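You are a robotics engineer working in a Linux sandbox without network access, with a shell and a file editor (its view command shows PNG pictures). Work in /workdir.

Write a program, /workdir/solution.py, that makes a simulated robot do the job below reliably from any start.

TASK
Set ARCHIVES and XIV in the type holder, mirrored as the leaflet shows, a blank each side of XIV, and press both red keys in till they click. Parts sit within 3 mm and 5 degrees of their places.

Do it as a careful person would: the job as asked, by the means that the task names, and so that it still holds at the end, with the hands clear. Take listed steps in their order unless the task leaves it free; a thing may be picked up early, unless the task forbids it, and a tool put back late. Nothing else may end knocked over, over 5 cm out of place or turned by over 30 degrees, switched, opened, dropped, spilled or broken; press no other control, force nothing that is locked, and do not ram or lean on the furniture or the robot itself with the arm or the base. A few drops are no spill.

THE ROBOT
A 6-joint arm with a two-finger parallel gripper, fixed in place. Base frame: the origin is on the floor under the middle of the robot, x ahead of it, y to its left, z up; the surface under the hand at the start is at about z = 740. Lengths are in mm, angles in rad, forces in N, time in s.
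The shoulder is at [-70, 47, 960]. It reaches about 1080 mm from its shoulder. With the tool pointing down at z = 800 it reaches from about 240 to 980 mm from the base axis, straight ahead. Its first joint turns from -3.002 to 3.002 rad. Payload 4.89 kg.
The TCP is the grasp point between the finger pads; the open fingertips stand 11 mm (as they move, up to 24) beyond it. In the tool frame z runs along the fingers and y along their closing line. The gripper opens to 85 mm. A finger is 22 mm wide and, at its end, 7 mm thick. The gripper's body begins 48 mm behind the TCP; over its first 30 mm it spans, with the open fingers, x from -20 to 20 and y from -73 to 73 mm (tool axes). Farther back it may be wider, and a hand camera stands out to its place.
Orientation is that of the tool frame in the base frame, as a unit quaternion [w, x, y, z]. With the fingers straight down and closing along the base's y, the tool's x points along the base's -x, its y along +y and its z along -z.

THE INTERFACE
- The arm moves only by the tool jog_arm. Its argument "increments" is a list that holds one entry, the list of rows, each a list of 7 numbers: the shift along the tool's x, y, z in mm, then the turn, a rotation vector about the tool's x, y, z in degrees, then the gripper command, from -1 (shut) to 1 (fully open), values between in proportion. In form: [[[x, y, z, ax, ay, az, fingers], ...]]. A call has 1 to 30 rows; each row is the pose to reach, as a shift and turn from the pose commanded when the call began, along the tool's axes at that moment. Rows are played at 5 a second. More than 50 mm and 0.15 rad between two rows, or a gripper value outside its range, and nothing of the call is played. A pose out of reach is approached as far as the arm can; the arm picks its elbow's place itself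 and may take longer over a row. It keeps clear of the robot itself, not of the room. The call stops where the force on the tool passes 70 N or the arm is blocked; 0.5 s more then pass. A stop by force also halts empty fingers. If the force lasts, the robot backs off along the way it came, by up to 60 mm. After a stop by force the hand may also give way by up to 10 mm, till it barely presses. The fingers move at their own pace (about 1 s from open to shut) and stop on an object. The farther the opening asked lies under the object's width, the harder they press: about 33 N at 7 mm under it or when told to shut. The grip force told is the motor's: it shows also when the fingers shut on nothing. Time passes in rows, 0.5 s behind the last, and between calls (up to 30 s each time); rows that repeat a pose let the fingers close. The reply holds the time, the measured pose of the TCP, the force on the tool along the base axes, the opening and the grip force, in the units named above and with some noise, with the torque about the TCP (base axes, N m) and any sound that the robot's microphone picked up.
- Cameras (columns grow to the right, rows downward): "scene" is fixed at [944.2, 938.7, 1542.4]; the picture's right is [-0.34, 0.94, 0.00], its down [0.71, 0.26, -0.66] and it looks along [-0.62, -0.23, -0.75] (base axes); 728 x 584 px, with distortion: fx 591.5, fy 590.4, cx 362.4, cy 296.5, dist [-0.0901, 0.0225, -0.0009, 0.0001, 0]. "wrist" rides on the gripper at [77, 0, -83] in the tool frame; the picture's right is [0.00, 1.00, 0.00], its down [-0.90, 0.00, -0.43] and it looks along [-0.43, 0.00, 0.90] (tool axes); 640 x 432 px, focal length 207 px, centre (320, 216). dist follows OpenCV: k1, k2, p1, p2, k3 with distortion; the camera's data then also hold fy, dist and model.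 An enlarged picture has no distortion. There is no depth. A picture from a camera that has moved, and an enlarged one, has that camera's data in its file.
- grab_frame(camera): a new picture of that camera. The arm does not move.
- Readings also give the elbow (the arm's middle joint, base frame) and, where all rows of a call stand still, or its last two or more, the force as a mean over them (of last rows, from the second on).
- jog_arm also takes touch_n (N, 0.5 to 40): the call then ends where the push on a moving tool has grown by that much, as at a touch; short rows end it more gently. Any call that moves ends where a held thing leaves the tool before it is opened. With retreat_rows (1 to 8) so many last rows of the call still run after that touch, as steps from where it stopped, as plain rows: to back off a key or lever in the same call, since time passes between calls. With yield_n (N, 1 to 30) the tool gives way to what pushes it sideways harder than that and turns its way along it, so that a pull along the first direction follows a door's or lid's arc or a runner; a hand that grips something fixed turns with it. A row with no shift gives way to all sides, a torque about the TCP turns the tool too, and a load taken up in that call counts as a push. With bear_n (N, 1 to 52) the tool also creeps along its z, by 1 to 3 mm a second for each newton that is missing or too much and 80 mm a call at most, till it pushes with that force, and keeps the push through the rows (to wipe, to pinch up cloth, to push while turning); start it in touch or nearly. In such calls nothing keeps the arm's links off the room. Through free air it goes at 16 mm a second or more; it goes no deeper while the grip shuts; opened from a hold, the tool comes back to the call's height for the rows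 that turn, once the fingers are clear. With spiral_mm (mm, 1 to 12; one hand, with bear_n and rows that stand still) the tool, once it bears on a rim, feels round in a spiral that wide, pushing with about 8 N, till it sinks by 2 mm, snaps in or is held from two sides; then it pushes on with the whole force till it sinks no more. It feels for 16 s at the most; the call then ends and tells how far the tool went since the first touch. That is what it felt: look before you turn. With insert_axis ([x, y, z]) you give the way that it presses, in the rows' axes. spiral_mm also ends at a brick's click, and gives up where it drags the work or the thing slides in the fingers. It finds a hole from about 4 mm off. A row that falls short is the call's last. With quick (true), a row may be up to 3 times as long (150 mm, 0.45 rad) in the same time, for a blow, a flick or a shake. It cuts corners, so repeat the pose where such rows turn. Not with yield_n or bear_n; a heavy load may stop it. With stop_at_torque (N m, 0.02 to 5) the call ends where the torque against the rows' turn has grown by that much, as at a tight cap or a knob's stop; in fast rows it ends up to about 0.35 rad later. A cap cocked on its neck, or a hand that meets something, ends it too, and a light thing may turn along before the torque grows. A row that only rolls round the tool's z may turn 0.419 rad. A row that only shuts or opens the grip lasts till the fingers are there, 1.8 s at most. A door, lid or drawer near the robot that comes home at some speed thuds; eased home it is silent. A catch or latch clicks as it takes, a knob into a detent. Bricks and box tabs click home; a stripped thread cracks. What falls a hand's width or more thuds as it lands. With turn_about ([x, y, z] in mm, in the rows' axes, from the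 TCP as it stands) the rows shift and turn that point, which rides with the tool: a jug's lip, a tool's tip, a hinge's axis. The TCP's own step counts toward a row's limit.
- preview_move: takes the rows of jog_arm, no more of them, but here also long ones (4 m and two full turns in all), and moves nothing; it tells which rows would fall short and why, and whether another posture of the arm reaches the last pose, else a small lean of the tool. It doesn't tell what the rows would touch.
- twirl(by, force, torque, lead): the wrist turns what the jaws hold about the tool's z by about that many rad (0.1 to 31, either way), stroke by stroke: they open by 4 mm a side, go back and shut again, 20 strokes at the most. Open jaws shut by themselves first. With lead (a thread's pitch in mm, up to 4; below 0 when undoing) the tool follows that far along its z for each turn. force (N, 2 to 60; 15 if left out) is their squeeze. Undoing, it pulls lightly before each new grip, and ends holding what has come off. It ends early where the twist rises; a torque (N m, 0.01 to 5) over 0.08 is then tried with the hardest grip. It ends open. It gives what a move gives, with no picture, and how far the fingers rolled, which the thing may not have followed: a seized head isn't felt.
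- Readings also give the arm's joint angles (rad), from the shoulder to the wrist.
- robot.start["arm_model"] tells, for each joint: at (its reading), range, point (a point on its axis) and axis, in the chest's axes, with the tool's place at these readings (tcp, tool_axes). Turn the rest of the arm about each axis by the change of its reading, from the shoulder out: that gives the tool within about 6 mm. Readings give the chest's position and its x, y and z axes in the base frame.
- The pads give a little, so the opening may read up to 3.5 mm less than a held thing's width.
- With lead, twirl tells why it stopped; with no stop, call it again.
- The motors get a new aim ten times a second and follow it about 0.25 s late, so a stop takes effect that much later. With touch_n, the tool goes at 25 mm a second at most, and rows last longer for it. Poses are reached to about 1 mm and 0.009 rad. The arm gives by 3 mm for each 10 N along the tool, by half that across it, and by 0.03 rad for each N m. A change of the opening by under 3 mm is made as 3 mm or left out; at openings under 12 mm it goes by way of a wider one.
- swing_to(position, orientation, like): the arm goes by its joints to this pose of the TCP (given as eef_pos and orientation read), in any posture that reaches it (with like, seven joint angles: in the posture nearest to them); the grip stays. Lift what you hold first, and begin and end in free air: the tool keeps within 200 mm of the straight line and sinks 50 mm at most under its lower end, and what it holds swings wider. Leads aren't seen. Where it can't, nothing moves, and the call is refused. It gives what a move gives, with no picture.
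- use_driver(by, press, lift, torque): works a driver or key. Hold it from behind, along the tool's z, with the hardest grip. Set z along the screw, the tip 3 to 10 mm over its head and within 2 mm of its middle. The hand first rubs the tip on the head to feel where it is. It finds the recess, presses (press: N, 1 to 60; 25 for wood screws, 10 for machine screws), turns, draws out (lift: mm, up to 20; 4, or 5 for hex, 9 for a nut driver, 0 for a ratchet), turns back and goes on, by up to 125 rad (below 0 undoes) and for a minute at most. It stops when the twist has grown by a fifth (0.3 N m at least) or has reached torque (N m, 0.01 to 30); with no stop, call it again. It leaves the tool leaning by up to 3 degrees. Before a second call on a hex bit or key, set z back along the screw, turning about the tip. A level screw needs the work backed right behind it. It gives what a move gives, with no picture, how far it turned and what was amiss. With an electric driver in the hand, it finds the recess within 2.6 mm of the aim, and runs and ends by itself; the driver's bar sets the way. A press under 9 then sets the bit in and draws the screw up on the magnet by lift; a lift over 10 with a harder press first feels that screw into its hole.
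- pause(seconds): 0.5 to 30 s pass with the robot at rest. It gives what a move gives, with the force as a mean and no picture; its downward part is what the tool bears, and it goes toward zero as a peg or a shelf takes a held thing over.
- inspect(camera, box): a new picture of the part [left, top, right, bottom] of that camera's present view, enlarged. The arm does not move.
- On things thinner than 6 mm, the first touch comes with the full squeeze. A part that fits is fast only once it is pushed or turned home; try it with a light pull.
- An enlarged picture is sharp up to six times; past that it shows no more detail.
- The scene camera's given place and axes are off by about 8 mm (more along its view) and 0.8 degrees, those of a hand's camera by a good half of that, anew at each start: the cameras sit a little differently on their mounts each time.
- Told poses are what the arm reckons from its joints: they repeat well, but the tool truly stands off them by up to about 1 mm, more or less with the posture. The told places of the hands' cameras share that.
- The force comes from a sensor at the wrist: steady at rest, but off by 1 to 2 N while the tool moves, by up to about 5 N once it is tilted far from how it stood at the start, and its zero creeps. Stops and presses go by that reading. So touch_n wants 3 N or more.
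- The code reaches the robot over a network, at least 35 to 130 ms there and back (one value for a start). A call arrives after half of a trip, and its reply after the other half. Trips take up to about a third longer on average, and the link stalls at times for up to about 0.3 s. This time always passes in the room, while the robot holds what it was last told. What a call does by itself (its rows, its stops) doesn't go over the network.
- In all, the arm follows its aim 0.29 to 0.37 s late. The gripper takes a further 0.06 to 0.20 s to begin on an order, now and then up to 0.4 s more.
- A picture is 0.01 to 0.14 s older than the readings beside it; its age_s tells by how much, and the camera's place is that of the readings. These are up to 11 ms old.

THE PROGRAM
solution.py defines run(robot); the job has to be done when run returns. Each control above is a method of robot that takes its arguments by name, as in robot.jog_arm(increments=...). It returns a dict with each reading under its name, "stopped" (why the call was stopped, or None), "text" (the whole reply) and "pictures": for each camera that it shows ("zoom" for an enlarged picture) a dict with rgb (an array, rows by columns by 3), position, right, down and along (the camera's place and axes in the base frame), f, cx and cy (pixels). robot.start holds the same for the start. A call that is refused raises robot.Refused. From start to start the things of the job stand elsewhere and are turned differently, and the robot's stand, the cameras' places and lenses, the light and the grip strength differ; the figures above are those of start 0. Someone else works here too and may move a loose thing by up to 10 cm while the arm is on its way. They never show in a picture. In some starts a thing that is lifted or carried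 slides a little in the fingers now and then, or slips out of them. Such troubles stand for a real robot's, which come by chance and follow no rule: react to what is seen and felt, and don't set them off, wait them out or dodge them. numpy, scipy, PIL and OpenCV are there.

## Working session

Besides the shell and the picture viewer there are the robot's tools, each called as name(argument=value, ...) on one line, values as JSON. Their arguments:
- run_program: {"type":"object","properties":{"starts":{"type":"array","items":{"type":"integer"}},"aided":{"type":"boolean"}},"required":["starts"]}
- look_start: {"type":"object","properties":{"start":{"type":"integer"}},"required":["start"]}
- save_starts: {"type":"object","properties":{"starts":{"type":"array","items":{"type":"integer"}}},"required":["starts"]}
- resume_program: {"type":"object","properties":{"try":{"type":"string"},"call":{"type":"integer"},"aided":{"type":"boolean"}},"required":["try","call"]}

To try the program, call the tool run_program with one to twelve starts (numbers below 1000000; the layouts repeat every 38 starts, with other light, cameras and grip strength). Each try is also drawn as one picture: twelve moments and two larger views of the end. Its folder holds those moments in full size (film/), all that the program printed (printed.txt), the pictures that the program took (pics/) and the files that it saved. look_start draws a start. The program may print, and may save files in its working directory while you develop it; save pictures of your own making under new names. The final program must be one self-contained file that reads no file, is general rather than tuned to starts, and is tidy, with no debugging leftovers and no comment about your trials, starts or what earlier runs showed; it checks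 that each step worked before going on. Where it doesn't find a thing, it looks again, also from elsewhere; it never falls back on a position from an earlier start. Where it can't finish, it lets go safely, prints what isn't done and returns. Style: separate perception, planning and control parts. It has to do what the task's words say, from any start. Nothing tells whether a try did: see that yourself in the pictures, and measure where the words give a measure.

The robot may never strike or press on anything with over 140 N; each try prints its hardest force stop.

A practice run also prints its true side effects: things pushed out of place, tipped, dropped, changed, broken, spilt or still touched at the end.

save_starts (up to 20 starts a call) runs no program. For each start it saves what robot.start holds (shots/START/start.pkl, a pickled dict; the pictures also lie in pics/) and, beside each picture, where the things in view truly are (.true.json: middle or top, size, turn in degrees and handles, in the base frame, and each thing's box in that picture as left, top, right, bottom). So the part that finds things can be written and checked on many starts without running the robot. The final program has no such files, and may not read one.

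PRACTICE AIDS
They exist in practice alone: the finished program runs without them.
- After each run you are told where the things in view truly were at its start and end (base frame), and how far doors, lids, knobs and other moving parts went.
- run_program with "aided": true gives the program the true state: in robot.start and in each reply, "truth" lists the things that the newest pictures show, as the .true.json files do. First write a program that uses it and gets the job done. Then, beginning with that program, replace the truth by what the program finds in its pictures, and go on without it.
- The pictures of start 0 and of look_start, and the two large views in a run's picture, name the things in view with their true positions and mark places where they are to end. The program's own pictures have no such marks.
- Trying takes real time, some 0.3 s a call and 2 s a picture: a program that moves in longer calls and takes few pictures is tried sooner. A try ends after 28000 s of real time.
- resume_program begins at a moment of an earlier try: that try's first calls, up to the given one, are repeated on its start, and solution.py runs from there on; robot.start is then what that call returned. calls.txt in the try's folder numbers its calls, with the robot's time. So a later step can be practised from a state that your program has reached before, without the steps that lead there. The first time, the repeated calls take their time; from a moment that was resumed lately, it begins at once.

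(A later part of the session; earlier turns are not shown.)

View /workdir/runs/030_start118/film.png

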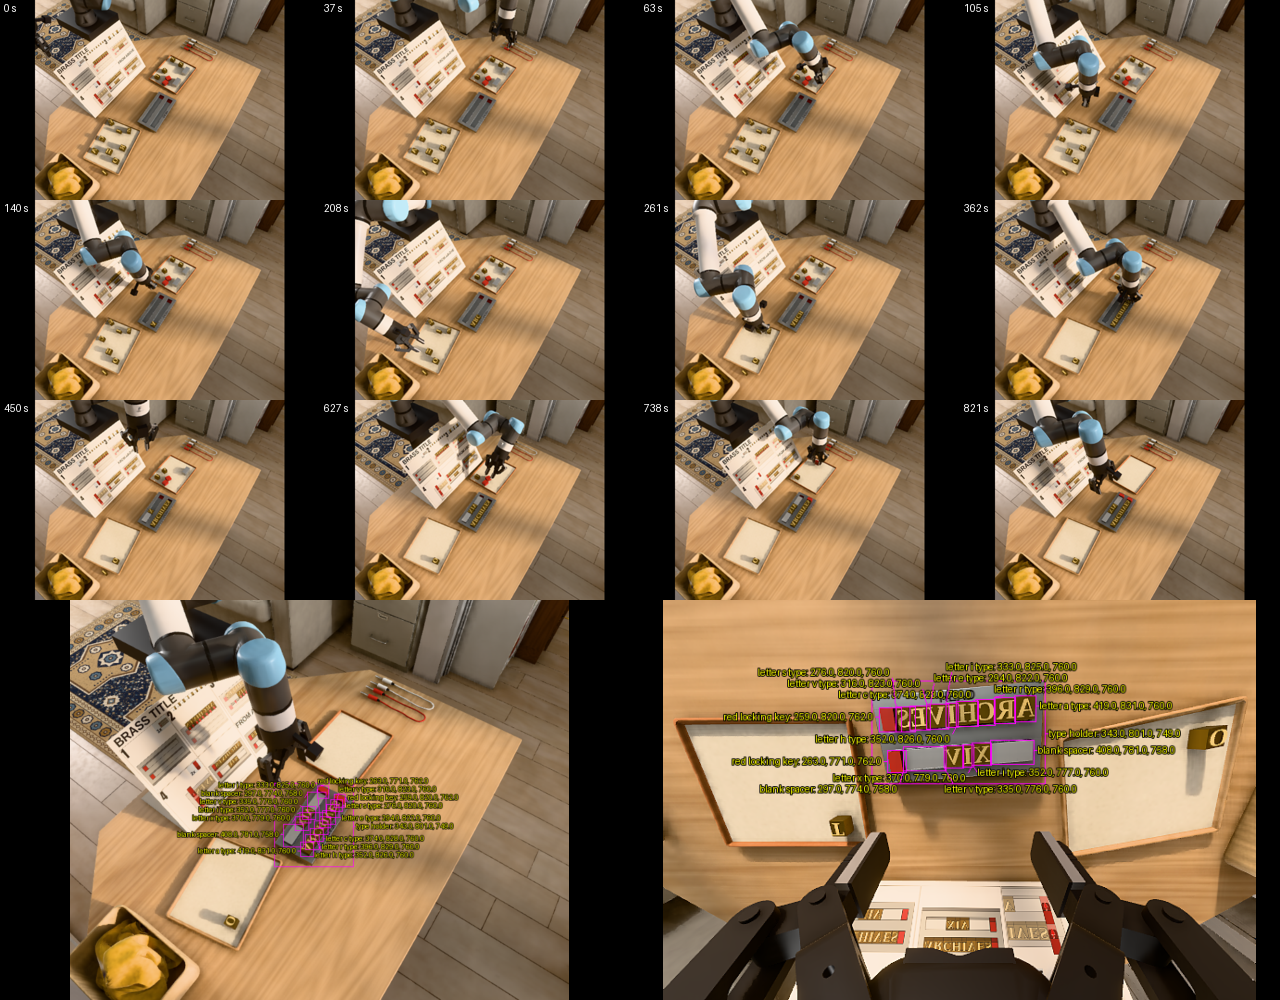

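run_program(starts=[123,124,126,127,128,129,130,131])

```text
start 123: the program ran to its end; ended at 593 s after 359 calls; force stops 0; side effects: none; picture: runs/032_start123/film.png
truly, at the start (base frame, mm): type holder middle [784.0, 402.0, 749.0], turned 65.0 degrees; letter a type middle [845.0, 39.0, 757.0], turned 135.0 degrees; letter r type middle [877.0, 163.0, 757.0], turned 135.0 degrees; letter c type middle [799.0, 85.0, 757.0], turned 135.0 degrees; letter h type middle [878.0, 98.0, 757.0], turned 158.0 degrees; letter i type middle [838.0, 124.0, 757.0], turned 135.0 degrees; letter v type middle [450.0, 433.0, 757.0], turned 135.0 degrees; letter e type middle [778.0, 133.0, 757.0], turned -124.0 degrees; letter s type middle [773.0, 190.0, 757.0], turned 117.0 degrees; blank spacer middle [520.0, 514.0, 755.0], turned 40.0 degrees; letter x type middle [374.0, 510.0, 757.0], turned 135.0 degrees; letter i type middle [814.0, 155.0, 757.0], turned -168.0 degrees; letter v type middle [425.0, 469.0, 757.0], turned -29.0 degrees; blank spacer middle [474.0, 566.0, 755.0], turned 135.0 degrees; red locking key middle [538.0, 441.0, 753.0], turned 34.0 degrees; red locking key middle [423.0, 527.0, 753.0], turned -25.0 degrees
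truly, at the end (base frame, mm): type holder middle [784.0, 402.0, 749.0], turned 65.0 degrees; letter a type middle [795.0, 483.0, 760.0], turned 65.0 degrees; letter r type middle [784.0, 462.0, 760.0], turned 65.0 degrees; letter c type middle [776.0, 442.0, 760.0], turned 65.0 degrees; letter h type middle [766.0, 422.0, 760.0], turned 65.0 degrees; letter i type middle [809.0, 399.0, 760.0], turned -115.0 degrees; letter v type middle [802.0, 383.0, 760.0], turned 65.0 degrees; letter e type middle [742.0, 369.0, 760.0], turned 65.0 degrees; letter s type middle [735.0, 352.0, 760.0], turned 65.0 degrees; blank spacer middle [833.0, 450.0, 758.0], turned 65.0 degrees; letter x type middle [817.0, 415.0, 760.0], turned 65.0 degrees; letter i type middle [758.0, 405.0, 760.0], turned -115.0 degrees; letter v type middle [751.0, 389.0, 760.0], turned 65.0 degrees; blank spacer middle [786.0, 349.0, 758.0], turned 66.0 degrees; red locking key middle [772.0, 317.0, 762.0], turned 65.0 degrees; red locking key middle [727.0, 338.0, 762.0], turned 65.0 degrees
Both lines are set and locked.

start 124: the program ran to its end; ended at 674 s after 418 calls; force stops 0; side effects: none; picture: runs/032_start124/film.png
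truly, at the start (base frame, mm): type holder middle [412.0, 759.0, 749.0], turned -14.0 degrees; letter a type middle [720.0, 625.0, 757.0], turned 180.0 degrees; letter r type middle [603.0, 737.0, 757.0], turned 84.0 degrees; letter c type middle [610.0, 688.0, 757.0], turned 24.0 degrees; letter h type middle [582.0, 618.0, 757.0], turned -11.0 degrees; letter i type middle [646.0, 695.0, 757.0], turned -5.0 degrees; letter v type middle [166.0, 624.0, 757.0], turned 179.0 degrees; letter e type middle [560.0, 692.0, 757.0], turned 174.0 degrees; letter s type middle [625.0, 618.0, 757.0], turned -135.0 degrees; blank spacer middle [225.0, 703.0, 755.0], turned 60.0 degrees; letter x type middle [79.0, 627.0, 757.0], turned -82.0 degrees; letter i type middle [704.0, 676.0, 757.0], turned 27.0 degrees; letter v type middle [137.0, 673.0, 757.0], turned -56.0 degrees; blank spacer middle [91.0, 735.0, 755.0], turned 179.0 degrees; red locking key middle [153.0, 726.0, 753.0], turned -67.0 degrees; red locking key middle [52.0, 667.0, 753.0], turned 99.0 degrees
truly, at the end (base frame, mm): type holder middle [412.0, 759.0, 749.0], turned -14.0 degrees; letter a type middle [494.0, 765.0, 760.0], turned -14.0 degrees; letter r type middle [471.0, 770.0, 760.0], turned -14.0 degrees; letter c type middle [449.0, 775.0, 760.0], turned -14.0 degrees; letter h type middle [428.0, 780.0, 760.0], turned -14.0 degrees; letter i type middle [410.0, 785.0, 760.0], turned -14.0 degrees; letter v type middle [397.0, 738.0, 760.0], turned -13.0 degrees; letter e type middle [372.0, 794.0, 760.0], turned -14.0 degrees; letter s type middle [354.0, 798.0, 760.0], turned -14.0 degrees; blank spacer middle [360.0, 747.0, 758.0], turned -13.0 degrees; letter x type middle [431.0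, 729.0, 760.0], turned -14.0 degrees; letter i type middle [414.0, 733.0, 760.0], turned -14.0 degrees; letter v type middle [393.0, 789.0, 760.0], turned -14.0 degrees; blank spacer middle [468.0, 720.0, 758.0], turned 166.0 degrees; red locking key middle [338.0, 802.0, 762.0], turned -14.0 degrees; red locking key middle [326.0, 755.0, 762.0], turned -13.0 degrees
Both lines are set and locked.

start 126: the program ran to its end; ended at 735 s after 422 calls; force stops 0; side effects: none; picture: runs/032_start126/film.png
truly, at the start (base frame, mm): type holder middle [761.0, 341.0, 749.0], turned -23.0 degrees; letter a type middle [880.0, 4.0, 757.0], turned 135.0 degrees; letter r type middle [853.0, 107.0, 757.0], turned 170.0 degrees; letter c type middle [834.0, 49.0, 757.0], turned 135.0 degrees; letter h type middle [919.0, 42.0, 757.0], turned 135.0 degrees; letter i type middle [901.0, 72.0, 757.0], turned 136.0 degrees; letter v type middle [564.0, 379.0, 757.0], turned -39.0 degrees; letter e type middle [788.0, 95.0, 757.0], turned 135.0 degrees; letter s type middle [866.0, 173.0, 757.0], turned 135.0 degrees; blank spacer middle [580.0, 460.0, 755.0], turned 135.0 degrees; letter x type middle [401.0, 485.0, 757.0], turned -152.0 degrees; letter i type middle [934.0, 121.0, 757.0], turned -158.0 degrees; letter v type middle [448.0, 436.0, 757.0], turned 135.0 degrees; blank spacer middle [509.0, 530.0, 755.0], turned 135.0 degrees; red locking key middle [500.0, 457.0, 753.0], turned 22.0 degrees; red locking key middle [457.0, 512.0, 753.0], turned 46.0 degrees
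truly, at the end (base frame, mm): type holder middle [761.0, 341.0, 749.0], turned -23.0 degrees; letter a type middle [842.0, 333.0, 760.0], turned -24.0 degrees; letter r type middle [821.0, 342.0, 760.0], turned -24.0 degrees; letter c type middle [800.0, 350.0, 760.0], turned -24.0 degrees; letter h type middle [779.0, 359.0, 760.0], turned -23.0 degrees; letter i type middle [763.0, 367.0, 760.0], turned 157.0 degrees; letter v type middle [746.0, 374.0, 760.0], turned -23.0 degrees; letter e type middle [726.0, 382.0, 760.0], turned -23.0 degrees; letter s type middle [710.0, 389.0, 760.0], turned -23.0 degrees; blank spacer middle [810.0, 294.0, 758.0], turned -23.0 degrees; letter x type middle [775.0, 308.0, 760.0], turned -23.0 degrees; letter i type middle [759.0, 315.0, 760.0], turned 157.0 degrees; letter v type middle [743.0, 323.0, 760.0], turned -23.0 degrees; blank spacer middle [708.0, 337.0, 758.0], turned -23.0 degrees; red locking key middle [695.0, 396.0, 762.0], turned -24.0 degrees; red locking key middle [676.0, 351.0, 762.0], turned -24.0 degrees
Setting the A: the arm was stopped on its way.
Both lines are set and locked.

start 127: the program ran to its end; ended at 698 s after 399 calls; force stops 0; side effects: none; picture: runs/032_start127/film.png
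truly, at the start (base frame, mm): type holder middle [370.0, 749.0, 749.0], turned -72.0 degrees; letter a type middle [670.0, 575.0, 757.0], turned -180.0 degrees; letter r type middle [605.0, 685.0, 757.0], turned -180.0 degrees; letter c type middle [588.0, 579.0, 757.0], turned 177.0 degrees; letter h type middle [670.0, 630.0, 757.0], turned -180.0 degrees; letter i type middle [586.0, 648.0, 757.0], turned 100.0 degrees; letter v type middle [112.0, 627.0, 757.0], turned 61.0 degrees; letter e type middle [627.0, 584.0, 757.0], turned 79.0 degrees; letter s type middle [511.0, 680.0, 757.0], turned 6.0 degrees; blank spacer middle [160.0, 689.0, 755.0], turned -35.0 degrees; letter x type middle [59.0, 625.0, 757.0], turned 10.0 degrees; letter i type middle [503.0, 627.0, 757.0], turned 175.0 degrees; letter v type middle [62.0, 683.0, 757.0], turned -65.0 degrees; blank spacer middle [4.0, 649.0, 755.0], turned -81.0 degrees; red locking key middle [172.0, 620.0, 753.0], turned 9.0 degrees; red locking key middle [90.0, 564.0, 753.0], turned -148.0 degrees
truly, at the end (base frame, mm): type holder middle [370.0, 749.0, 749.0], turned -72.0 degrees; letter a type middle [418.0, 682.0, 760.0], turned -72.0 degrees; letter r type middle [410.0, 704.0, 760.0], turned -72.0 degrees; letter c type middle [404.0, 725.0, 760.0], turned -72.0 degrees; letter h type middle [397.0, 746.0, 760.0], turned -72.0 degrees; letter i type middle [350.0, 734.0, 760.0], turned 108.0 degrees; letter v type middle [344.0, 751.0, 760.0], turned -73.0 degrees; letter e type middle [379.0, 801.0, 760.0], turned -72.0 degrees; letter s type middle [374.0, 819.0, 760.0], turned -72.0 degrees; blank spacer middle [367.0, 681.0, 758.0], turned 108.0 degrees; letter x type middle [355.0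, 717.0, 760.0], turned -72.0 degrees; letter i type middle [391.0, 764.0, 760.0], turned 108.0 degrees; letter v type middle [386.0, 781.0, 760.0], turned -72.0 degrees; blank spacer middle [333.0, 787.0, 758.0], turned 108.0 degrees; red locking key middle [369.0, 835.0, 762.0], turned -72.0 degrees; red locking key middle [322.0, 820.0, 762.0], turned -72.0 degrees
Setting the C: the part did not come up.
Setting the blank: the part did not come up.
Both lines are set and locked.

start 128: the program ran to its end; ended at 542 s after 359 calls; force stops 0; side effects: none; picture: runs/032_start128/film.png
truly, at the start (base frame, mm): type holder middle [326.0, 773.0, 749.0], turned 128.0 degrees; letter a type middle [668.0, 570.0, 757.0], turned 178.0 degrees; letter r type middle [606.0, 682.0, 757.0], turned 178.0 degrees; letter c type middle [603.0, 572.0, 757.0], turned 178.0 degrees; letter h type middle [669.0, 625.0, 757.0], turned 178.0 degrees; letter i type middle [598.0, 639.0, 757.0], turned 89.0 degrees; letter v type middle [102.0, 577.0, 757.0], turned 107.0 degrees; letter e type middle [538.0, 574.0, 757.0], turned 178.0 degrees; letter s type middle [561.0, 673.0, 757.0], turned 71.0 degrees; blank spacer middle [162.0, 656.0, 755.0], turned -93.0 degrees; letter x type middle [4.0, 575.0, 757.0], turned 180.0 degrees; letter i type middle [523.0, 616.0, 757.0], turned -149.0 degrees; letter v type middle [0.0, 628.0, 757.0], turned -112.0 degrees; blank spacer middle [35.0, 685.0, 755.0], turned 180.0 degrees; red locking key middle [88.0, 648.0, 753.0], turned -150.0 degrees; red locking key middle [50.0, 630.0, 759.0], turned 180.0 degrees
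truly, at the end (base frame, mm): type holder middle [326.0, 773.0, 749.0], turned 128.0 degrees; letter a type middle [259.0, 820.0, 760.0], turned 128.0 degrees; letter r type middle [273.0, 801.0, 760.0], turned 128.0 degrees; letter c type middle [286.0, 784.0, 760.0], turned 128.0 degrees; letter h type middle [300.0, 766.0, 760.0], turned 128.0 degrees; letter i type middle [340.0, 794.0, 760.0], turned 128.0 degrees; letter v type middle [351.0, 780.0, 760.0], turned 128.0 degrees; letter e type middle [336.0, 721.0, 760.0], turned 128.0 degrees; letter s type middle [347.0, 706.0, 760.0], turned 127.0 degrees; blank spacer middle [374.0, 751.0, 758.0], turned -52.0 degrees; letter x type middle [329.0, 808.0, 760.0], turned 128.0 degrees; letter i type middle [312.0, 752.0, 760.0], turned 128.0 degrees; letter v type middle [322.0, 738.0, 760.0], turned 128.0 degrees; blank spacer middle [306.0, 838.0, 758.0], turned -52.0 degrees; red locking key middle [396.0, 723.0, 762.0], turned 127.0 degrees; red locking key middle [357.0, 693.0, 762.0], turned 128.0 degrees
Both lines are set and locked.

start 129: the program ran to its end; ended at 604 s after 374 calls; force stops 0; side effects: none; picture: runs/032_start129/film.png
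truly, at the start (base frame, mm): type holder middle [335.0, 723.0, 749.0], turned 107.0 degrees; letter a type middle [670.0, 625.0, 757.0], turned -180.0 degrees; letter r type middle [576.0, 716.0, 757.0], turned 14.0 degrees; letter c type middle [506.0, 688.0, 757.0], turned 175.0 degrees; letter h type middle [670.0, 680.0, 757.0], turned -180.0 degrees; letter i type middle [708.0, 621.0, 757.0], turned 176.0 degrees; letter v type middle [112.0, 625.0, 757.0], turned -180.0 degrees; letter e type middle [567.0, 621.0, 757.0], turned 126.0 degrees; letter s type middle [633.0, 693.0, 757.0], turned -6.0 degrees; blank spacer middle [135.0, 735.0, 755.0], turned -180.0 degrees; letter x type middle [4.0, 625.0, 757.0], turned -180.0 degrees; letter i type middle [481.0, 617.0, 752.0], turned 170.0 degrees; letter v type middle [134.0, 671.0, 757.0], turned 129.0 degrees; blank spacer middle [64.0, 738.0, 755.0], turned 174.0 degrees; red locking key middle [84.0, 692.0, 753.0], turned -119.0 degrees; red locking key middle [13.0, 688.0, 753.0], turned 139.0 degrees
truly, at the end (base frame, mm): type holder middle [335.0, 723.0, 749.0], turned 107.0 degrees; letter a type middle [289.0, 791.0, 760.0], turned 107.0 degrees; letter r type middle [296.0, 768.0, 760.0], turned 107.0 degrees; letter c type middle [303.0, 748.0, 760.0], turned 106.0 degrees; letter h type middle [309.0, 726.0, 760.0], turned 106.0 degrees; letter i type middle [314.0, 708.0, 760.0], turned -74.0 degrees; letter v type middle [319.0, 692.0, 760.0], turned 106.0 degrees; letter e type middle [325.0, 671.0, 760.0], turned 106.0 degrees; letter s type middle [331.0, 654.0, 760.0], turned 106.0 degrees; blank spacer middle [372.0, 685.0, 758.0], turned -74.0 degrees; letter x type middle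 [351.0, 755.0, 760.0], turned 107.0 degrees; letter i type middle [356.0, 738.0, 760.0], turned -74.0 degrees; letter v type middle [361.0, 721.0, 760.0], turned 106.0 degrees; blank spacer middle [340.0, 792.0, 758.0], turned 107.0 degrees; red locking key middle [335.0, 638.0, 762.0], turned 107.0 degrees; red locking key middle [382.0, 652.0, 762.0], turned 106.0 degrees
Both lines are set and locked.

start 130: the program ran to its end; ended at 634 s after 371 calls; force stops 0; side effects: none; picture: runs/032_start130/film.png
truly, at the start (base frame, mm): type holder middle [741.0, 314.0, 749.0], turned -21.0 degrees; letter a type middle [861.0, 18.0, 757.0], turned -50.0 degrees; letter r type middle [890.0, 129.0, 757.0], turned 121.0 degrees; letter c type middle [966.0, 40.0, 757.0], turned 135.0 degrees; letter h type middle [899.0, 42.0, 757.0], turned -137.0 degrees; letter i type middle [903.0, -11.0, 757.0], turned -32.0 degrees; letter v type middle [464.0, 427.0, 757.0], turned 145.0 degrees; letter e type middle [878.0, 85.0, 757.0], turned -127.0 degrees; letter s type middle [866.0, 173.0, 757.0], turned 135.0 degrees; blank spacer middle [580.0, 460.0, 755.0], turned 135.0 degrees; letter x type middle [409.0, 474.0, 757.0], turned 135.0 degrees; letter i type middle [824.0, 118.0, 757.0], turned 108.0 degrees; letter v type middle [503.0, 448.0, 757.0], turned 33.0 degrees; blank spacer middle [509.0, 530.0, 755.0], turned 135.0 degrees; red locking key middle [561.0, 421.0, 753.0], turned 71.0 degrees; red locking key middle [459.0, 511.0, 753.0], turned 138.0 degrees
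truly, at the end (base frame, mm): type holder middle [741.0, 314.0, 749.0], turned -21.0 degrees; letter a type middle [823.0, 308.0, 760.0], turned -21.0 degrees; letter r type middle [801.0, 317.0, 760.0], turned -21.0 degrees; letter c type middle [781.0, 325.0, 760.0], turned -21.0 degrees; letter h type middle [760.0, 333.0, 760.0], turned -21.0 degrees; letter i type middle [743.0, 340.0, 760.0], turned -21.0 degrees; letter v type middle [724.0, 295.0, 760.0], turned -21.0 degrees; letter e type middle [707.0, 355.0, 760.0], turned -21.0 degrees; letter s type middle [689.0, 361.0, 760.0], turned -21.0 degrees; blank spacer middle [688.0, 309.0, 758.0], turned -21.0 degrees; letter x type middle [756.0, 282.0, 760.0], turned -21.0 degrees; letter i type middle [740.0, 289.0, 760.0], turned 159.0 degrees; letter v type middle [726.0, 346.0, 760.0], turned -21.0 degrees; blank spacer middle [792.0, 268.0, 758.0], turned -21.0 degrees; red locking key middle [656.0, 321.0, 762.0], turned -21.0 degrees; red locking key middle [674.0, 367.0, 762.0], turned -22.0 degrees
Both lines are set and locked.

start 131: the program ran to its end; ended at 628 s after 389 calls; force stops 0; side effects: none; picture: runs/032_start131/film.png
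truly, at the start (base frame, mm): type holder middle [346.0, 809.0, 749.0], turned -50.0 degrees; letter a type middle [670.0, 625.0, 757.0], turned 180.0 degrees; letter r type middle [605.0, 735.0, 757.0], turned 180.0 degrees; letter c type middle [605.0, 625.0, 757.0], turned 180.0 degrees; letter h type middle [641.0, 675.0, 757.0], turned -160.0 degrees; letter i type middle [582.0, 666.0, 757.0], turned -93.0 degrees; letter v type middle [112.0, 625.0, 757.0], turned 180.0 degrees; letter e type middle [540.0, 625.0, 757.0], turned 180.0 degrees; letter s type middle [702.0, 667.0, 757.0], turned -90.0 degrees; blank spacer middle [135.0, 735.0, 755.0], turned 180.0 degrees; letter x type middle [4.0, 625.0, 757.0], turned 180.0 degrees; letter i type middle [524.0, 724.0, 757.0], turned 163.0 degrees; letter v type middle [58.0, 625.0, 757.0], turned 180.0 degrees; blank spacer middle [67.0, 737.0, 755.0], turned 2.0 degrees; red locking key middle [133.0, 679.0, 753.0], turned 4.0 degrees; red locking key middle [32.0, 689.0, 753.0], turned -53.0 degrees
truly, at the end (base frame, mm): type holder middle [346.0, 809.0, 749.0], turned -50.0 degrees; letter a type middle [416.0, 765.0, 760.0], turned -50.0 degrees; letter r type middle [400.0, 783.0, 760.0], turned -50.0 degrees; letter c type middle [386.0, 800.0, 760.0], turned -50.0 degrees; letter h type middle [372.0, 816.0, 760.0], turned -50.0 degrees; letter i type middle [333.0, 786.0, 760.0], turned -49.0 degrees; letter v type middle [321.0, 800.0, 760.0], turned -49.0 degrees; letter e type middle [334.0, 861.0, 760.0], turned -49.0 degrees; letter s type middle [322.0, 874.0, 760.0], turned -49.0 degrees; blank spacer middle [297.0, 829.0, 758.0], turned 130.0 degrees; letter x type middle [345.0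, 773.0, 760.0], turned -50.0 degrees; letter i type middle [360.0, 830.0, 760.0], turned 130.0 degrees; letter v type middle [349.0, 844.0, 760.0], turned -50.0 degrees; blank spacer middle [369.0, 744.0, 758.0], turned -50.0 degrees; red locking key middle [312.0, 887.0, 762.0], turned -49.0 degrees; red locking key middle [274.0, 856.0, 762.0], turned -49.0 degrees
Both lines are set and locked.
```

run_program(starts=[132,134,135,136,137,138,140,142])

```text
start 132: the program ran to its end; ended at 586 s after 360 calls; force stops 0; side effects: none; picture: runs/033_start132/film.png
truly, at the start (base frame, mm): type holder middle [297.0, 774.0, 749.0], turned -106.0 degrees; letter a type middle [646.0, 578.0, 757.0], turned -110.0 degrees; letter r type middle [539.0, 676.0, 757.0], turned 49.0 degrees; letter c type middle [555.0, 575.0, 757.0], turned 180.0 degrees; letter h type middle [620.0, 630.0, 757.0], turned 180.0 degrees; letter i type middle [414.0, 659.0, 746.0], turned -7.0 degrees; letter v type middle [34.0, 562.0, 757.0], turned 137.0 degrees; letter e type middle [601.0, 588.0, 757.0], turned 0.0 degrees; letter s type middle [490.0, 685.0, 757.0], turned 180.0 degrees; blank spacer middle [97.0, 695.0, 755.0], turned -148.0 degrees; letter x type middle [-43.0, 645.0, 757.0], turned -18.0 degrees; letter i type middle [479.0, 590.0, 757.0], turned -22.0 degrees; letter v type middle [7.0, 610.0, 757.0], turned -141.0 degrees; blank spacer middle [22.0, 692.0, 755.0], turned 132.0 degrees; red locking key middle [70.0, 630.0, 759.0], turned 180.0 degrees; red locking key middle [119.0, 614.0, 753.0], turned -79.0 degrees
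truly, at the end (base frame, mm): type holder middle [297.0, 774.0, 749.0], turned -106.0 degrees; letter a type middle [298.0, 692.0, 760.0], turned -106.0 degrees; letter r type middle [305.0, 715.0, 760.0], turned -106.0 degrees; letter c type middle [311.0, 736.0, 760.0], turned -106.0 degrees; letter h type middle [317.0, 757.0, 760.0], turned -106.0 degrees; letter i type middle [272.0, 773.0, 760.0], turned 74.0 degrees; letter v type middle [327.0, 792.0, 760.0], turned -106.0 degrees; letter e type middle [333.0, 812.0, 760.0], turned -106.0 degrees; letter s type middle [338.0, 830.0, 760.0], turned -106.0 degrees; blank spacer middle [256.0, 720.0, 758.0], turned 74.0 degrees; letter x type middle [266.0, 756.0, 760.0], turned -106.0 degrees; letter i type middle [322.0, 775.0, 760.0], turned -106.0 degrees; letter v type middle [277.0, 790.0, 760.0], turned -106.0 degrees; blank spacer middle [287.0, 826.0, 758.0], turned -106.0 degrees; red locking key middle [344.0, 846.0, 762.0], turned -106.0 degrees; red locking key middle [297.0, 860.0, 762.0], turned -106.0 degrees
Both lines are set and locked.

start 134: the program ran to its end; ended at 629 s after 362 calls; force stops 0; side effects: none; picture: runs/033_start134/film.png
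truly, at the start (base frame, mm): type holder middle [740.0, 354.0, 749.0], turned -99.0 degrees; letter a type middle [918.0, 41.0, 757.0], turned 139.0 degrees; letter r type middle [862.0, 205.0, 757.0], turned -144.0 degrees; letter c type middle [889.0, 83.0, 757.0], turned 123.0 degrees; letter h type middle [954.0, 83.0, 757.0], turned 139.0 degrees; letter i type middle [932.0, 123.0, 757.0], turned 20.0 degrees; letter v type middle [490.0, 548.0, 757.0], turned -26.0 degrees; letter e type middle [820.0, 127.0, 757.0], turned 139.0 degrees; letter s type middle [889.0, 158.0, 757.0], turned 57.0 degrees; blank spacer middle [615.0, 495.0, 755.0], turned 135.0 degrees; letter x type middle [608.0, 441.0, 757.0], turned -33.0 degrees; letter i type middle [993.0, 78.0, 757.0], turned -44.0 degrees; letter v type middle [520.0, 438.0, 757.0], turned 76.0 degrees; blank spacer middle [544.0, 566.0, 755.0], turned 135.0 degrees; red locking key middle [475.0, 462.0, 753.0], turned 51.0 degrees; red locking key middle [558.0, 476.0, 753.0], turned -109.0 degrees
truly, at the end (base frame, mm): type holder middle [740.0, 354.0, 749.0], turned -99.0 degrees; letter a type middle [753.0, 273.0, 760.0], turned -99.0 degrees; letter r type middle [756.0, 296.0, 760.0], turned -99.0 degrees; letter c type middle [760.0, 318.0, 760.0], turned -99.0 degrees; letter h type middle [763.0, 340.0, 760.0], turned -99.0 degrees; letter i type middle [766.0, 358.0, 760.0], turned -99.0 degrees; letter v type middle [718.0, 367.0, 760.0], turned -99.0 degrees; letter e type middle [772.0, 397.0, 760.0], turned -99.0 degrees; letter s type middle [775.0, 415.0, 760.0], turned -99.0 degrees; blank spacer middle [707.0, 295.0, 758.0], turned -99.0 degrees; letter x type middle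 [712.0, 332.0, 760.0], turned -99.0 degrees; letter i type middle [715.0, 350.0, 760.0], turned 82.0 degrees; letter v type middle [768.0, 376.0, 760.0], turned -99.0 degrees; blank spacer middle [724.0, 404.0, 758.0], turned -99.0 degrees; red locking key middle [729.0, 439.0, 762.0], turned -98.0 degrees; red locking key middle [777.0, 431.0, 762.0], turned -99.0 degrees
Both lines are set and locked.

start 135: the program ran to its end; ended at 706 s after 427 calls; force stops 0; side effects: none; picture: runs/033_start135/film.png
truly, at the start (base frame, mm): type holder middle [748.0, 325.0, 749.0], turned 63.0 degrees; letter a type middle [876.0, 73.0, 757.0], turned 103.0 degrees; letter r type middle [945.0, 74.0, 757.0], turned 147.0 degrees; letter c type middle [870.0, 14.0, 757.0], turned 135.0 degrees; letter h type middle [916.0, 4.0, 757.0], turned -68.0 degrees; letter i type middle [979.0, -6.0, 757.0], turned -144.0 degrees; letter v type middle [544.0, 379.0, 757.0], turned 44.0 degrees; letter e type middle [824.0, 60.0, 757.0], turned 135.0 degrees; letter s type middle [902.0, 138.0, 757.0], turned 135.0 degrees; blank spacer middle [640.0, 405.0, 755.0], turned -99.0 degrees; letter x type middle [445.0, 439.0, 757.0], turned 135.0 degrees; letter i type middle [846.0, 123.0, 757.0], turned 59.0 degrees; letter v type middle [483.0, 401.0, 757.0], turned 135.0 degrees; blank spacer middle [499.0, 474.0, 755.0], turned 79.0 degrees; red locking key middle [562.0, 416.0, 753.0], turned -162.0 degrees; red locking key middle [471.0, 562.0, 748.0], turned -48.0 degrees
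truly, at the end (base frame, mm): type holder middle [748.0, 325.0, 749.0], turned 63.0 degrees; letter a type middle [762.0, 406.0, 760.0], turned 63.0 degrees; letter r type middle [752.0, 385.0, 760.0], turned 63.0 degrees; letter c type middle [741.0, 366.0, 760.0], turned 63.0 degrees; letter h type middle [731.0, 346.0, 760.0], turned 63.0 degrees; letter i type middle [773.0, 321.0, 760.0], turned -117.0 degrees; letter v type middle [765.0, 305.0, 760.0], turned 63.0 degrees; letter e type middle [704.0, 294.0, 760.0], turned 62.0 degrees; letter s type middle [696.0, 278.0, 760.0], turned 63.0 degrees; blank spacer middle [799.0, 371.0, 758.0], turned -117.0 degrees; letter x type middle [781.0, 337.0, 760.0], turned 63.0 degrees; letter i type middle [723.0, 329.0, 760.0], turned -117.0 degrees; letter v type middle [714.0, 314.0, 760.0], turned 63.0 degrees; blank spacer middle [748.0, 272.0, 758.0], turned 63.0 degrees; red locking key middle [732.0, 241.0, 762.0], turned 63.0 degrees; red locking key middle [689.0, 263.0, 762.0], turned 63.0 degrees
Setting the A: the part did not come up.
Setting the H: the arm was stopped on its way.
Setting the I: the part did not come up.
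Both lines are set and locked.

start 136: the program ran to its end; ended at 828 s after 468 calls; force stops 0; side effects: none; picture: runs/033_start136/film.png
truly, at the start (base frame, mm): type holder middle [840.0, 453.0, 749.0], turned -100.0 degrees; letter a type middle [972.0, 65.0, 757.0], turned 60.0 degrees; letter r type middle [953.0, 192.0, 757.0], turned 164.0 degrees; letter c type middle [905.0, 120.0, 757.0], turned 135.0 degrees; letter h type middle [990.0, 113.0, 757.0], turned 135.0 degrees; letter i type middle [872.0, 227.0, 757.0], turned -30.0 degrees; letter v type middle [556.0, 469.0, 757.0], turned 135.0 degrees; letter e type middle [859.0, 166.0, 757.0], turned 135.0 degrees; letter s type middle [909.0, 257.0, 757.0], turned -172.0 degrees; blank spacer middle [651.0, 530.0, 755.0], turned 135.0 degrees; letter x type middle [535.0, 565.0, 757.0], turned -44.0 degrees; letter i type middle [944.0, 141.0, 757.0], turned -59.0 degrees; letter v type middle [473.0, 554.0, 757.0], turned 92.0 degrees; blank spacer middle [540.0, 624.0, 755.0], turned 45.0 degrees; red locking key middle [643.0, 462.0, 753.0], turned 152.0 degrees; red locking key middle [591.0, 590.0, 753.0], turned 104.0 degrees
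truly, at the end (base frame, mm): type holder middle [840.0, 453.0, 749.0], turned -100.0 degrees; letter a type middle [850.0, 371.0, 760.0], turned -100.0 degrees; letter r type middle [854.0, 395.0, 760.0], turned -100.0 degrees; letter c type middle [859.0, 416.0, 760.0], turned -100.0 degrees; letter h type middle [863.0, 438.0, 760.0], turned -100.0 degrees; letter i type middle [865.0, 457.0, 760.0], turned -100.0 degrees; letter v type middle [817.0, 466.0, 760.0], turned -100.0 degrees; letter e type middle [872.0, 495.0, 760.0], turned -100.0 degrees; letter s type middle [876.0, 513.0, 760.0], turned -100.0 degrees; blank spacer middle [825.0, 503.0, 758.0], turned -100.0 degrees; letter x type middle [812.0, 431.0, 760.0], turned -100.0 degrees; letter i type middle [815.0, 449.0, 760.0], turned 79.0 degrees; letter v type middle [869.0, 474.0, 760.0], turned -100.0 degrees; blank spacer middle [804.0, 394.0, 758.0], turned -100.0 degrees; red locking key middle [879.0, 529.0, 762.0], turned -100.0 degrees; red locking key middle [831.0, 538.0, 762.0], turned 80.0 degrees
Setting the key: the holder is not where it was.
Both lines are set and locked.

start 137: the program ran to its end; ended at 608 s after 379 calls; force stops 0; side effects: none; picture: runs/033_start137/film.png
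truly, at the start (base frame, mm): type holder middle [705.0, 351.0, 749.0], turned -133.0 degrees; letter a type middle [829.0, -13.0, 757.0], turned 46.0 degrees; letter r type middle [878.0, 78.0, 757.0], turned -146.0 degrees; letter c type middle [787.0, 26.0, 757.0], turned 80.0 degrees; letter h type middle [903.0, -2.0, 757.0], turned -4.0 degrees; letter i type middle [761.0, 113.0, 757.0], turned -17.0 degrees; letter v type middle [450.0, 390.0, 757.0], turned -42.0 degrees; letter e type middle [753.0, 60.0, 757.0], turned 135.0 degrees; letter s type middle [827.0, 158.0, 757.0], turned -78.0 degrees; blank spacer middle [544.0, 424.0, 755.0], turned 135.0 degrees; letter x type middle [374.0, 439.0, 757.0], turned 135.0 degrees; letter i type middle [827.0, 100.0, 757.0], turned -99.0 degrees; letter v type middle [529.0, 380.0, 757.0], turned -159.0 degrees; blank spacer middle [474.0, 495.0, 755.0], turned 135.0 degrees; red locking key middle [491.0, 443.0, 753.0], turned 150.0 degrees; red locking key middle [421.0, 479.0, 753.0], turned -55.0 degrees
truly, at the end (base frame, mm): type holder middle [705.0, 351.0, 749.0], turned -133.0 degrees; letter a type middle [669.0, 277.0, 760.0], turned -133.0 degrees; letter r type middle [685.0, 294.0, 760.0], turned -133.0 degrees; letter c type middle [700.0, 310.0, 760.0], turned -133.0 degrees; letter h type middle [715.0, 326.0, 760.0], turned -134.0 degrees; letter i type middle [728.0, 340.0, 760.0], turned 47.0 degrees; letter v type middle [693.0, 374.0, 760.0], turned -133.0 degrees; letter e type middle [755.0, 368.0, 760.0], turned -133.0 degrees; letter s type middle [767.0, 382.0, 760.0], turned -133.0 degrees; blank spacer middle [720.0, 402.0, 758.0], turned -133.0 degrees; letter x type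 middle [670.0, 348.0, 760.0], turned -133.0 degrees; letter i type middle [681.0, 361.0, 760.0], turned -133.0 degrees; letter v type middle [740.0, 352.0, 760.0], turned -133.0 degrees; blank spacer middle [644.0, 321.0, 758.0], turned -133.0 degrees; red locking key middle [743.0, 427.0, 762.0], turned -133.0 degrees; red locking key middle [779.0, 394.0, 762.0], turned -133.0 degrees
Setting the X: the arm was stopped on its way.
Setting the I: the arm was stopped on its way.
Both lines are set and locked.

start 138: the program ran to its end; ended at 609 s after 349 calls; force stops 0; side effects: none; picture: runs/033_start138/film.png
truly, at the start (base frame, mm): type holder middle [733.0, 374.0, 749.0], turned -113.0 degrees; letter a type middle [741.0, 151.0, 757.0], turned -46.0 degrees; letter r type middle [841.0, 127.0, 757.0], turned 135.0 degrees; letter c type middle [764.0, 49.0, 757.0], turned 135.0 degrees; letter h type middle [847.0, 64.0, 757.0], turned 59.0 degrees; letter i type middle [803.0, 88.0, 757.0], turned 135.0 degrees; letter v type middle [384.0, 419.0, 757.0], turned -97.0 degrees; letter e type middle [740.0, 85.0, 757.0], turned -11.0 degrees; letter s type middle [809.0, 27.0, 757.0], turned -114.0 degrees; blank spacer middle [473.0, 395.0, 755.0], turned -52.0 degrees; letter x type middle [329.0, 480.0, 757.0], turned 135.0 degrees; letter i type middle [788.0, 115.0, 757.0], turned -59.0 degrees; letter v type middle [398.0, 469.0, 757.0], turned -59.0 degrees; blank spacer middle [418.0, 558.0, 755.0], turned 105.0 degrees; red locking key middle [457.0, 495.0, 753.0], turned 149.0 degrees; red locking key middle [375.0, 502.0, 753.0], turned -83.0 degrees
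truly, at the end (base frame, mm): type holder middle [733.0, 374.0, 749.0], turned -114.0 degrees; letter a type middle [724.0, 292.0, 760.0], turned -114.0 degrees; letter r type middle [734.0, 314.0, 760.0], turned -114.0 degrees; letter c type middle [743.0, 334.0, 760.0], turned -114.0 degrees; letter h type middle [752.0, 354.0, 760.0], turned -113.0 degrees; letter i type middle [707.0, 376.0, 760.0], turned 66.0 degrees; letter v type middle [766.0, 387.0, 760.0], turned -114.0 degrees; letter e type middle [774.0, 407.0, 760.0], turned -114.0 degrees; letter s type middle [782.0, 424.0, 760.0], turned -114.0 degrees; blank spacer middle [730.0, 426.0, 758.0], turned 66.0 degrees; letter x type middle [701.0, 359.0, 760.0], turned -114.0 degrees; letter i type middle [759.0, 371.0, 760.0], turned 67.0 degrees; letter v type middle [715.0, 392.0, 760.0], turned -114.0 degrees; blank spacer middle [685.0, 325.0, 758.0], turned -114.0 degrees; red locking key middle [744.0, 459.0, 762.0], turned -113.0 degrees; red locking key middle [789.0, 439.0, 762.0], turned -114.0 degrees
Both lines are set and locked.

start 140: the program ran to its end; ended at 864 s after 494 calls; force stops 0; side effects: none; picture: runs/033_start140/film.png
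truly, at the start (base frame, mm): type holder middle [434.0, 771.0, 749.0], turned -30.0 degrees; letter a type middle [770.0, 625.0, 757.0], turned 180.0 degrees; letter r type middle [705.0, 735.0, 757.0], turned 180.0 degrees; letter c type middle [705.0, 625.0, 757.0], turned 180.0 degrees; letter h type middle [770.0, 680.0, 757.0], turned 180.0 degrees; letter i type middle [705.0, 680.0, 757.0], turned 180.0 degrees; letter v type middle [147.0, 640.0, 757.0], turned 15.0 degrees; letter e type middle [621.0, 646.0, 757.0], turned -22.0 degrees; letter s type middle [615.0, 728.0, 757.0], turned -6.0 degrees; blank spacer middle [229.0, 736.0, 755.0], turned 176.0 degrees; letter x type middle [91.0, 635.0, 757.0], turned 176.0 degrees; letter i type middle [662.0, 678.0, 757.0], turned -144.0 degrees; letter v type middle [99.0, 676.0, 757.0], turned -110.0 degrees; blank spacer middle [129.0, 742.0, 755.0], turned 176.0 degrees; red locking key middle [248.0, 668.0, 753.0], turned 5.0 degrees; red locking key middle [141.0, 686.0, 759.0], turned 176.0 degrees
truly, at the end (base frame, mm): type holder middle [434.0, 771.0, 749.0], turned -30.0 degrees; letter a type middle [514.0, 752.0, 760.0], turned -31.0 degrees; letter r type middle [494.0, 764.0, 760.0], turned -31.0 degrees; letter c type middle [475.0, 775.0, 760.0], turned -31.0 degrees; letter h type middle [456.0, 786.0, 760.0], turned -31.0 degrees; letter i type middle [440.0, 796.0, 760.0], turned 149.0 degrees; letter v type middle [414.0, 754.0, 760.0], turned -30.0 degrees; letter e type middle [406.0, 816.0, 760.0], turned -31.0 degrees; letter s type middle [390.0, 825.0, 760.0], turned -30.0 degrees; blank spacer middle [477.0, 717.0, 758.0], turned 150.0 degrees; letter x type middle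 [444.0, 736.0, 760.0], turned -30.0 degrees; letter i type middle [429.0, 745.0, 760.0], turned 150.0 degrees; letter v type middle [425.0, 805.0, 760.0], turned -31.0 degrees; blank spacer middle [382.0, 774.0, 758.0], turned 150.0 degrees; red locking key middle [351.0, 791.0, 762.0], turned -30.0 degrees; red locking key middle [376.0, 833.0, 762.0], turned -31.0 degrees
Both lines are set and locked.

start 142: the program ran to its end; ended at 664 s after 395 calls; force stops 0; side effects: none; picture: runs/033_start142/film.png
truly, at the start (base frame, mm): type holder middle [343.0, 764.0, 749.0], turned -68.0 degrees; letter a type middle [670.0, 675.0, 757.0], turned 180.0 degrees; letter r type middle [605.0, 785.0, 757.0], turned 180.0 degrees; letter c type middle [605.0, 675.0, 757.0], turned 180.0 degrees; letter h type middle [670.0, 730.0, 757.0], turned 180.0 degrees; letter i type middle [605.0, 730.0, 757.0], turned 180.0 degrees; letter v type middle [18.0, 740.0, 757.0], turned 43.0 degrees; letter e type middle [540.0, 675.0, 757.0], turned 180.0 degrees; letter s type middle [511.0, 719.0, 757.0], turned 172.0 degrees; blank spacer middle [135.0, 785.0, 755.0], turned 180.0 degrees; letter x type middle [4.0, 675.0, 757.0], turned 180.0 degrees; letter i type middle [536.0, 798.0, 757.0], turned -123.0 degrees; letter v type middle [58.0, 675.0, 757.0], turned 180.0 degrees; blank spacer middle [35.0, 785.0, 755.0], turned 180.0 degrees; red locking key middle [85.0, 735.0, 753.0], turned 129.0 degrees; red locking key middle [170.0, 741.0, 753.0], turned -104.0 degrees
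truly, at the end (base frame, mm): type holder middle [343.0, 764.0, 749.0], turned -68.0 degrees; letter a type middle [395.0, 701.0, 760.0], turned -68.0 degrees; letter r type middle [386.0, 723.0, 760.0], turned -68.0 degrees; letter c type middle [378.0, 743.0, 760.0], turned -68.0 degrees; letter h type middle [369.0, 764.0, 760.0], turned -68.0 degrees; letter i type middle [362.0, 781.0, 760.0], turned 112.0 degrees; letter v type middle [356.0, 797.0, 760.0], turned -68.0 degrees; letter e type middle [347.0, 818.0, 760.0], turned -68.0 degrees; letter s type middle [340.0, 835.0, 760.0], turned -68.0 degrees; blank spacer middle [302.0, 800.0, 758.0], turned 112.0 degrees; letter x type middle [330.0, 732.0, 760.0], turned -68.0 degrees; letter i type middle [323.0, 748.0, 760.0], turned 112.0 degrees; letter v type middle [316.0, 764.0, 760.0], turned -68.0 degrees; blank spacer middle [344.0, 696.0, 758.0], turned -68.0 degrees; red locking key middle [335.0, 850.0, 762.0], turned -68.0 degrees; red locking key middle [289.0, 831.0, 762.0], turned -68.0 degrees
Both lines are set and locked.
```

```bash
cd /workdir && cmp solution.py dev/sol_030.py && echo same && python3 -m py_compile solution.py && echo compiles && wc -l solution.py && grep -nE "open\(|pickle|np\.load|imread|truth" solution.py; ls; sed -n 1,60p dev/t_judge.py
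```

```text
same
compiles
2492 solution.py
__pycache__
dev
pics
runs
shots
solution.py
start0
from util import *
# holder (x, y, yaw); then A R C H I V E S blank X I V blank key key as (x, y, z, yaw), as told after each try
R={
114:((392,766,103),"350 837 760 103;356 814 760 103;360 792 760 103;366 771 760 103;414 779 760 -77;417 762 760 103;378 715 760 103;382 697 760 103;426 725 758 -77;410 796 760 103;370 753 760 -77;374 736 760 103;402 833 758 103;434 691 762 103;386 680 762 103"),
115:((343,775,-67),"396 712 760 -67;387 734 760 -67;378 754 760 -67;370 775 760 -67;362 792 760 -67;355 808 760 -67;347 829 760 -67;340 846 760 -67;346 707 758 113;331 742 760 -67;324 758 760 -67;317 774 760 -67;302 809 758 -67;334 860 762 -67;289 841 762 113"),
116:((825,405,-126),"799 328 760 -126;812 347 760 -126;826 364 760 -127;839 382 760 -127;850 398 760 -126;812 428 760 -126;873 429 760 -126;884 444 760 -127;768 368 758 -126;790 399 760 -126;801 413 760 -126;860 412 760 -126;834 458 758 -126;893 457 762 -126;854 486 762 54"),
117:((289,762,73),"289 844 760 73;282 821 760 73;275 801 760 73;269 779 760 73;315 762 760 72;309 745 760 72;251 724 760 72;246 707 760 72;298 709 758 -108;320 779 760 72;263 761 760 -107;258 745 760 72;332 815 758 73;288 677 762 72;241 691 762 72"),
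118:((343,801,4),"419 831 760 4;396 829 760 4;374 828 760 4;352 826 760 4;352 777 760 -176;316 823 760 4;294 822 760 4;276 820 760 4;408 781 758 -176;370 779 760 5;333 825 760 -176;335 776 760 4;297 774 758 -176;263 771 762 4;259 820 762 4"),
119:((408,766,-133),"372 692 760 -133;388 709 760 -133;403 725 760 -133;418 741 760 -133;384 776 760 -133;396 789 760 -133;457 784 760 -133;470 797 760 -133;346 736 758 47;372 764 760 -133;431 755 760 -133;443 767 760 -133;422 817 758 47;446 843 762 -133;481 809 762 -133"),
120:((306,783,104),"262 853 760 104;269 830 760 104;274 809 760 104;279 787 760 104;328 797 760 104;331 780 760 104;294 732 760 104;298 714 760 104;313 851 758 -76;323 814 760 104;284 770 760 104;288 753 760 104;341 743 758 -76;349 709 762 105;302 697 762 105"),
121:((419,687,-82),"454 613 760 -82;450 636 760 -82;448 658 760 -82;444 680 760 -82;441 699 760 98;439 716 760 -82;436 738 760 -82;434 756 760 -82;403 621 758 98;398 658 760 -82;395 676 760 -82;393 693 760 -82;388 731 758 98;383 765 762 -82;432 772 762 -82"),
122:((294,786,-17),"376 787 760 -17;353 793 760 -17;333 800 760 -17;311 807 760 -17;295 760 760 163;278 766 760 -17;256 823 760 -17;238 828 760 -17;348 744 758 163;312 755 760 -17;293 812 760 -17;277 817 760 -17;242 776 758 164;208 786 762 -16;222 833 762 -16"),
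125:((388,781,37),"436 848 760 37;417 834 760 37;400 820 760 37;382 807 760 37;410 766 760 -143;396 755 760 37;336 772 760 37;322 761 760 37;454 800 758 37;424 777 760 37;368 795 760 37;354 785 760 37;366 732 758 -143;338 712 762 37;308 751 762 37"),
133:((306,692,-7),"386 706 760 -7;363 710 760 -7;341 712 760 -7;319 715 760 -7;301 717 760 -7;293 669 760 -7;262 722 760 -8;244 724 760 -8;366 660 758 173;328 664 760 -7;311 667 760 173;284 719 760 -7;256 673 758 173;221 678 762 -7;227 726 762 -7"),
146:((339,665,87),"320 744 760 87;318 721 760 87;317 699 760 87;316 677 760 87;364 672 760 -93;314 641 760 87;313 619 760 87;311 600 760 87;368 727 758 -93;365 689 760 87;315 658 760 -93;363 654 760 86;361 616 758 -93;359 581 762 87;310 584 762 87"),
149:((316,797,-92),"337 718 760 -92;338 742 760 -93;339 763 760 -92;340 786 760 -92;341 804 760 88;341 822 760 -92;342 843 760 -92;343 862 760 -93;289 734 758 88;290 772 760 -92;291 790 760 -92;292 807 760 -92;293 845 758 88;344 878 762 -93;295 880 762 -92")}
K="A R C H I V E S blank X I V blank key key".split()
for s,(h,t) in R.items():
    H=level_pose((*h[:2],758),np.radians(h[2])); P=np.array([r.split() for r in t.split(';')],float); D=[];A=[];used=set()
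    for slot in TYPE_SLOTS+KEY_SLOTS:
        p=(H@place_in_line(*slot))[:3,3]; k=kind_at(slot)
        i=min((i for i in range(15) if K[i]==k),key=lambda i:np.linalg.norm(P[i,:3]-p)); used.add(i)
        m=180 if k in SAME_BOTH_WAYS else 360
        D.append(np.linalg.norm(P[i,:3]-p)); A.append(abs((P[i,3]-h[2]+m/2)%m-m/2))
    print(s,len(used),'worst %.1f mm %.0f deg'%(max(D),max(A)))
```

```bash
cd /workdir && ls runs | tail -8; ls runs/033 runs/033/* | head -60; for d in runs/031 runs/032 runs/033; do echo == $d; ls $d; done
```

```text
033_start132
033_start134
033_start135
033_start136
033_start137
033_start138
033_start140
033_start142
== runs/031
== runs/032
== runs/033ls: cannot access 'runs/033': No such file or directory
ls: cannot access 'runs/033/*': No such file or directory
ls: cannot access 'runs/031': No such file or directory
ls: cannot access 'runs/032': No such file or directory
ls: cannot access 'runs/033': No such file or directory
```

```bash
cd /workdir && ls runs | grep -E "^03[0-3]"; ls runs/033_start142; for d in runs/03[0-3]_*; do echo "== $d"; cat $d/printed.txt | cut -c1-160 | tail -8; done
```

```text
030_start114
030_start115
030_start116
030_start117
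030_start118
030_start119
031_start120
031_start121
031_start122
031_start125
031_start133
031_start146
031_start149
032_start123
032_start124
032_start126
032_start127
032_start128
032_start129
032_start130
032_start131
033_start132
033_start134
033_start135
033_start136
033_start137
033_start138
033_start140
033_start142
calls.txt
film
film.png
pics
printed.txt
solution.py
== runs/030_start114
Setting the key: the part is not where it was.
Both lines are set and locked.
== runs/030_start115
Setting the key: the part did not come up.
Both lines are set and locked.
== runs/030_start116
Setting the blank: the part did not come up.
Both lines are set and locked.
== runs/030_start117
Setting the blank: the arm was stopped on its way.
Setting the blank: the part did not come up.
Both lines are set and locked.
== runs/030_start118
Setting the blank: the part did not come up.
Both lines are set and locked.
== runs/030_start119
Both lines are set and locked.
== runs/031_start120
Both lines are set and locked.
== runs/031_start121
Setting the A: the part did not come up.
Setting the R: the arm was stopped on its way.
Both lines are set and locked.
== runs/031_start122
Both lines are set and locked.
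== runs/031_start125
Both lines are set and locked.
== runs/031_start133
Both lines are set and locked.
== runs/031_start146
Both lines are set and locked.
== runs/031_start149
Both lines are set and locked.
== runs/032_start123
Both lines are set and locked.
== runs/032_start124
Both lines are set and locked.
== runs/032_start126
Setting the A: the arm was stopped on its way.
Both lines are set and locked.
== runs/032_start127
Setting the C: the part did not come up.
Setting the blank: the part did not come up.
Both lines are set and locked.
== runs/032_start128
Both lines are set and locked.
== runs/032_start129
Both lines are set and locked.
== runs/032_start130
Both lines are set and locked.
== runs/032_start131
Both lines are set and locked.
== runs/033_start132
Both lines are set and locked.
== runs/033_start134
Both lines are set and locked.
== runs/033_start135
Setting the A: the part did not come up.
Setting the H: the arm was stopped on its way.
Setting the I: the part did not come up.
Both lines are set and locked.
== runs/033_start136
Setting the key: the holder is not where it was.
Both lines are set and locked.
== runs/033_start137
Setting the X: the arm was stopped on its way.
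Setting the I: the arm was stopped on its way.
Both lines are set and locked.
== runs/033_start138
Both lines are set and locked.
== runs/033_start140
Both lines are set and locked.
== runs/033_start142
Both lines are set and locked.
```

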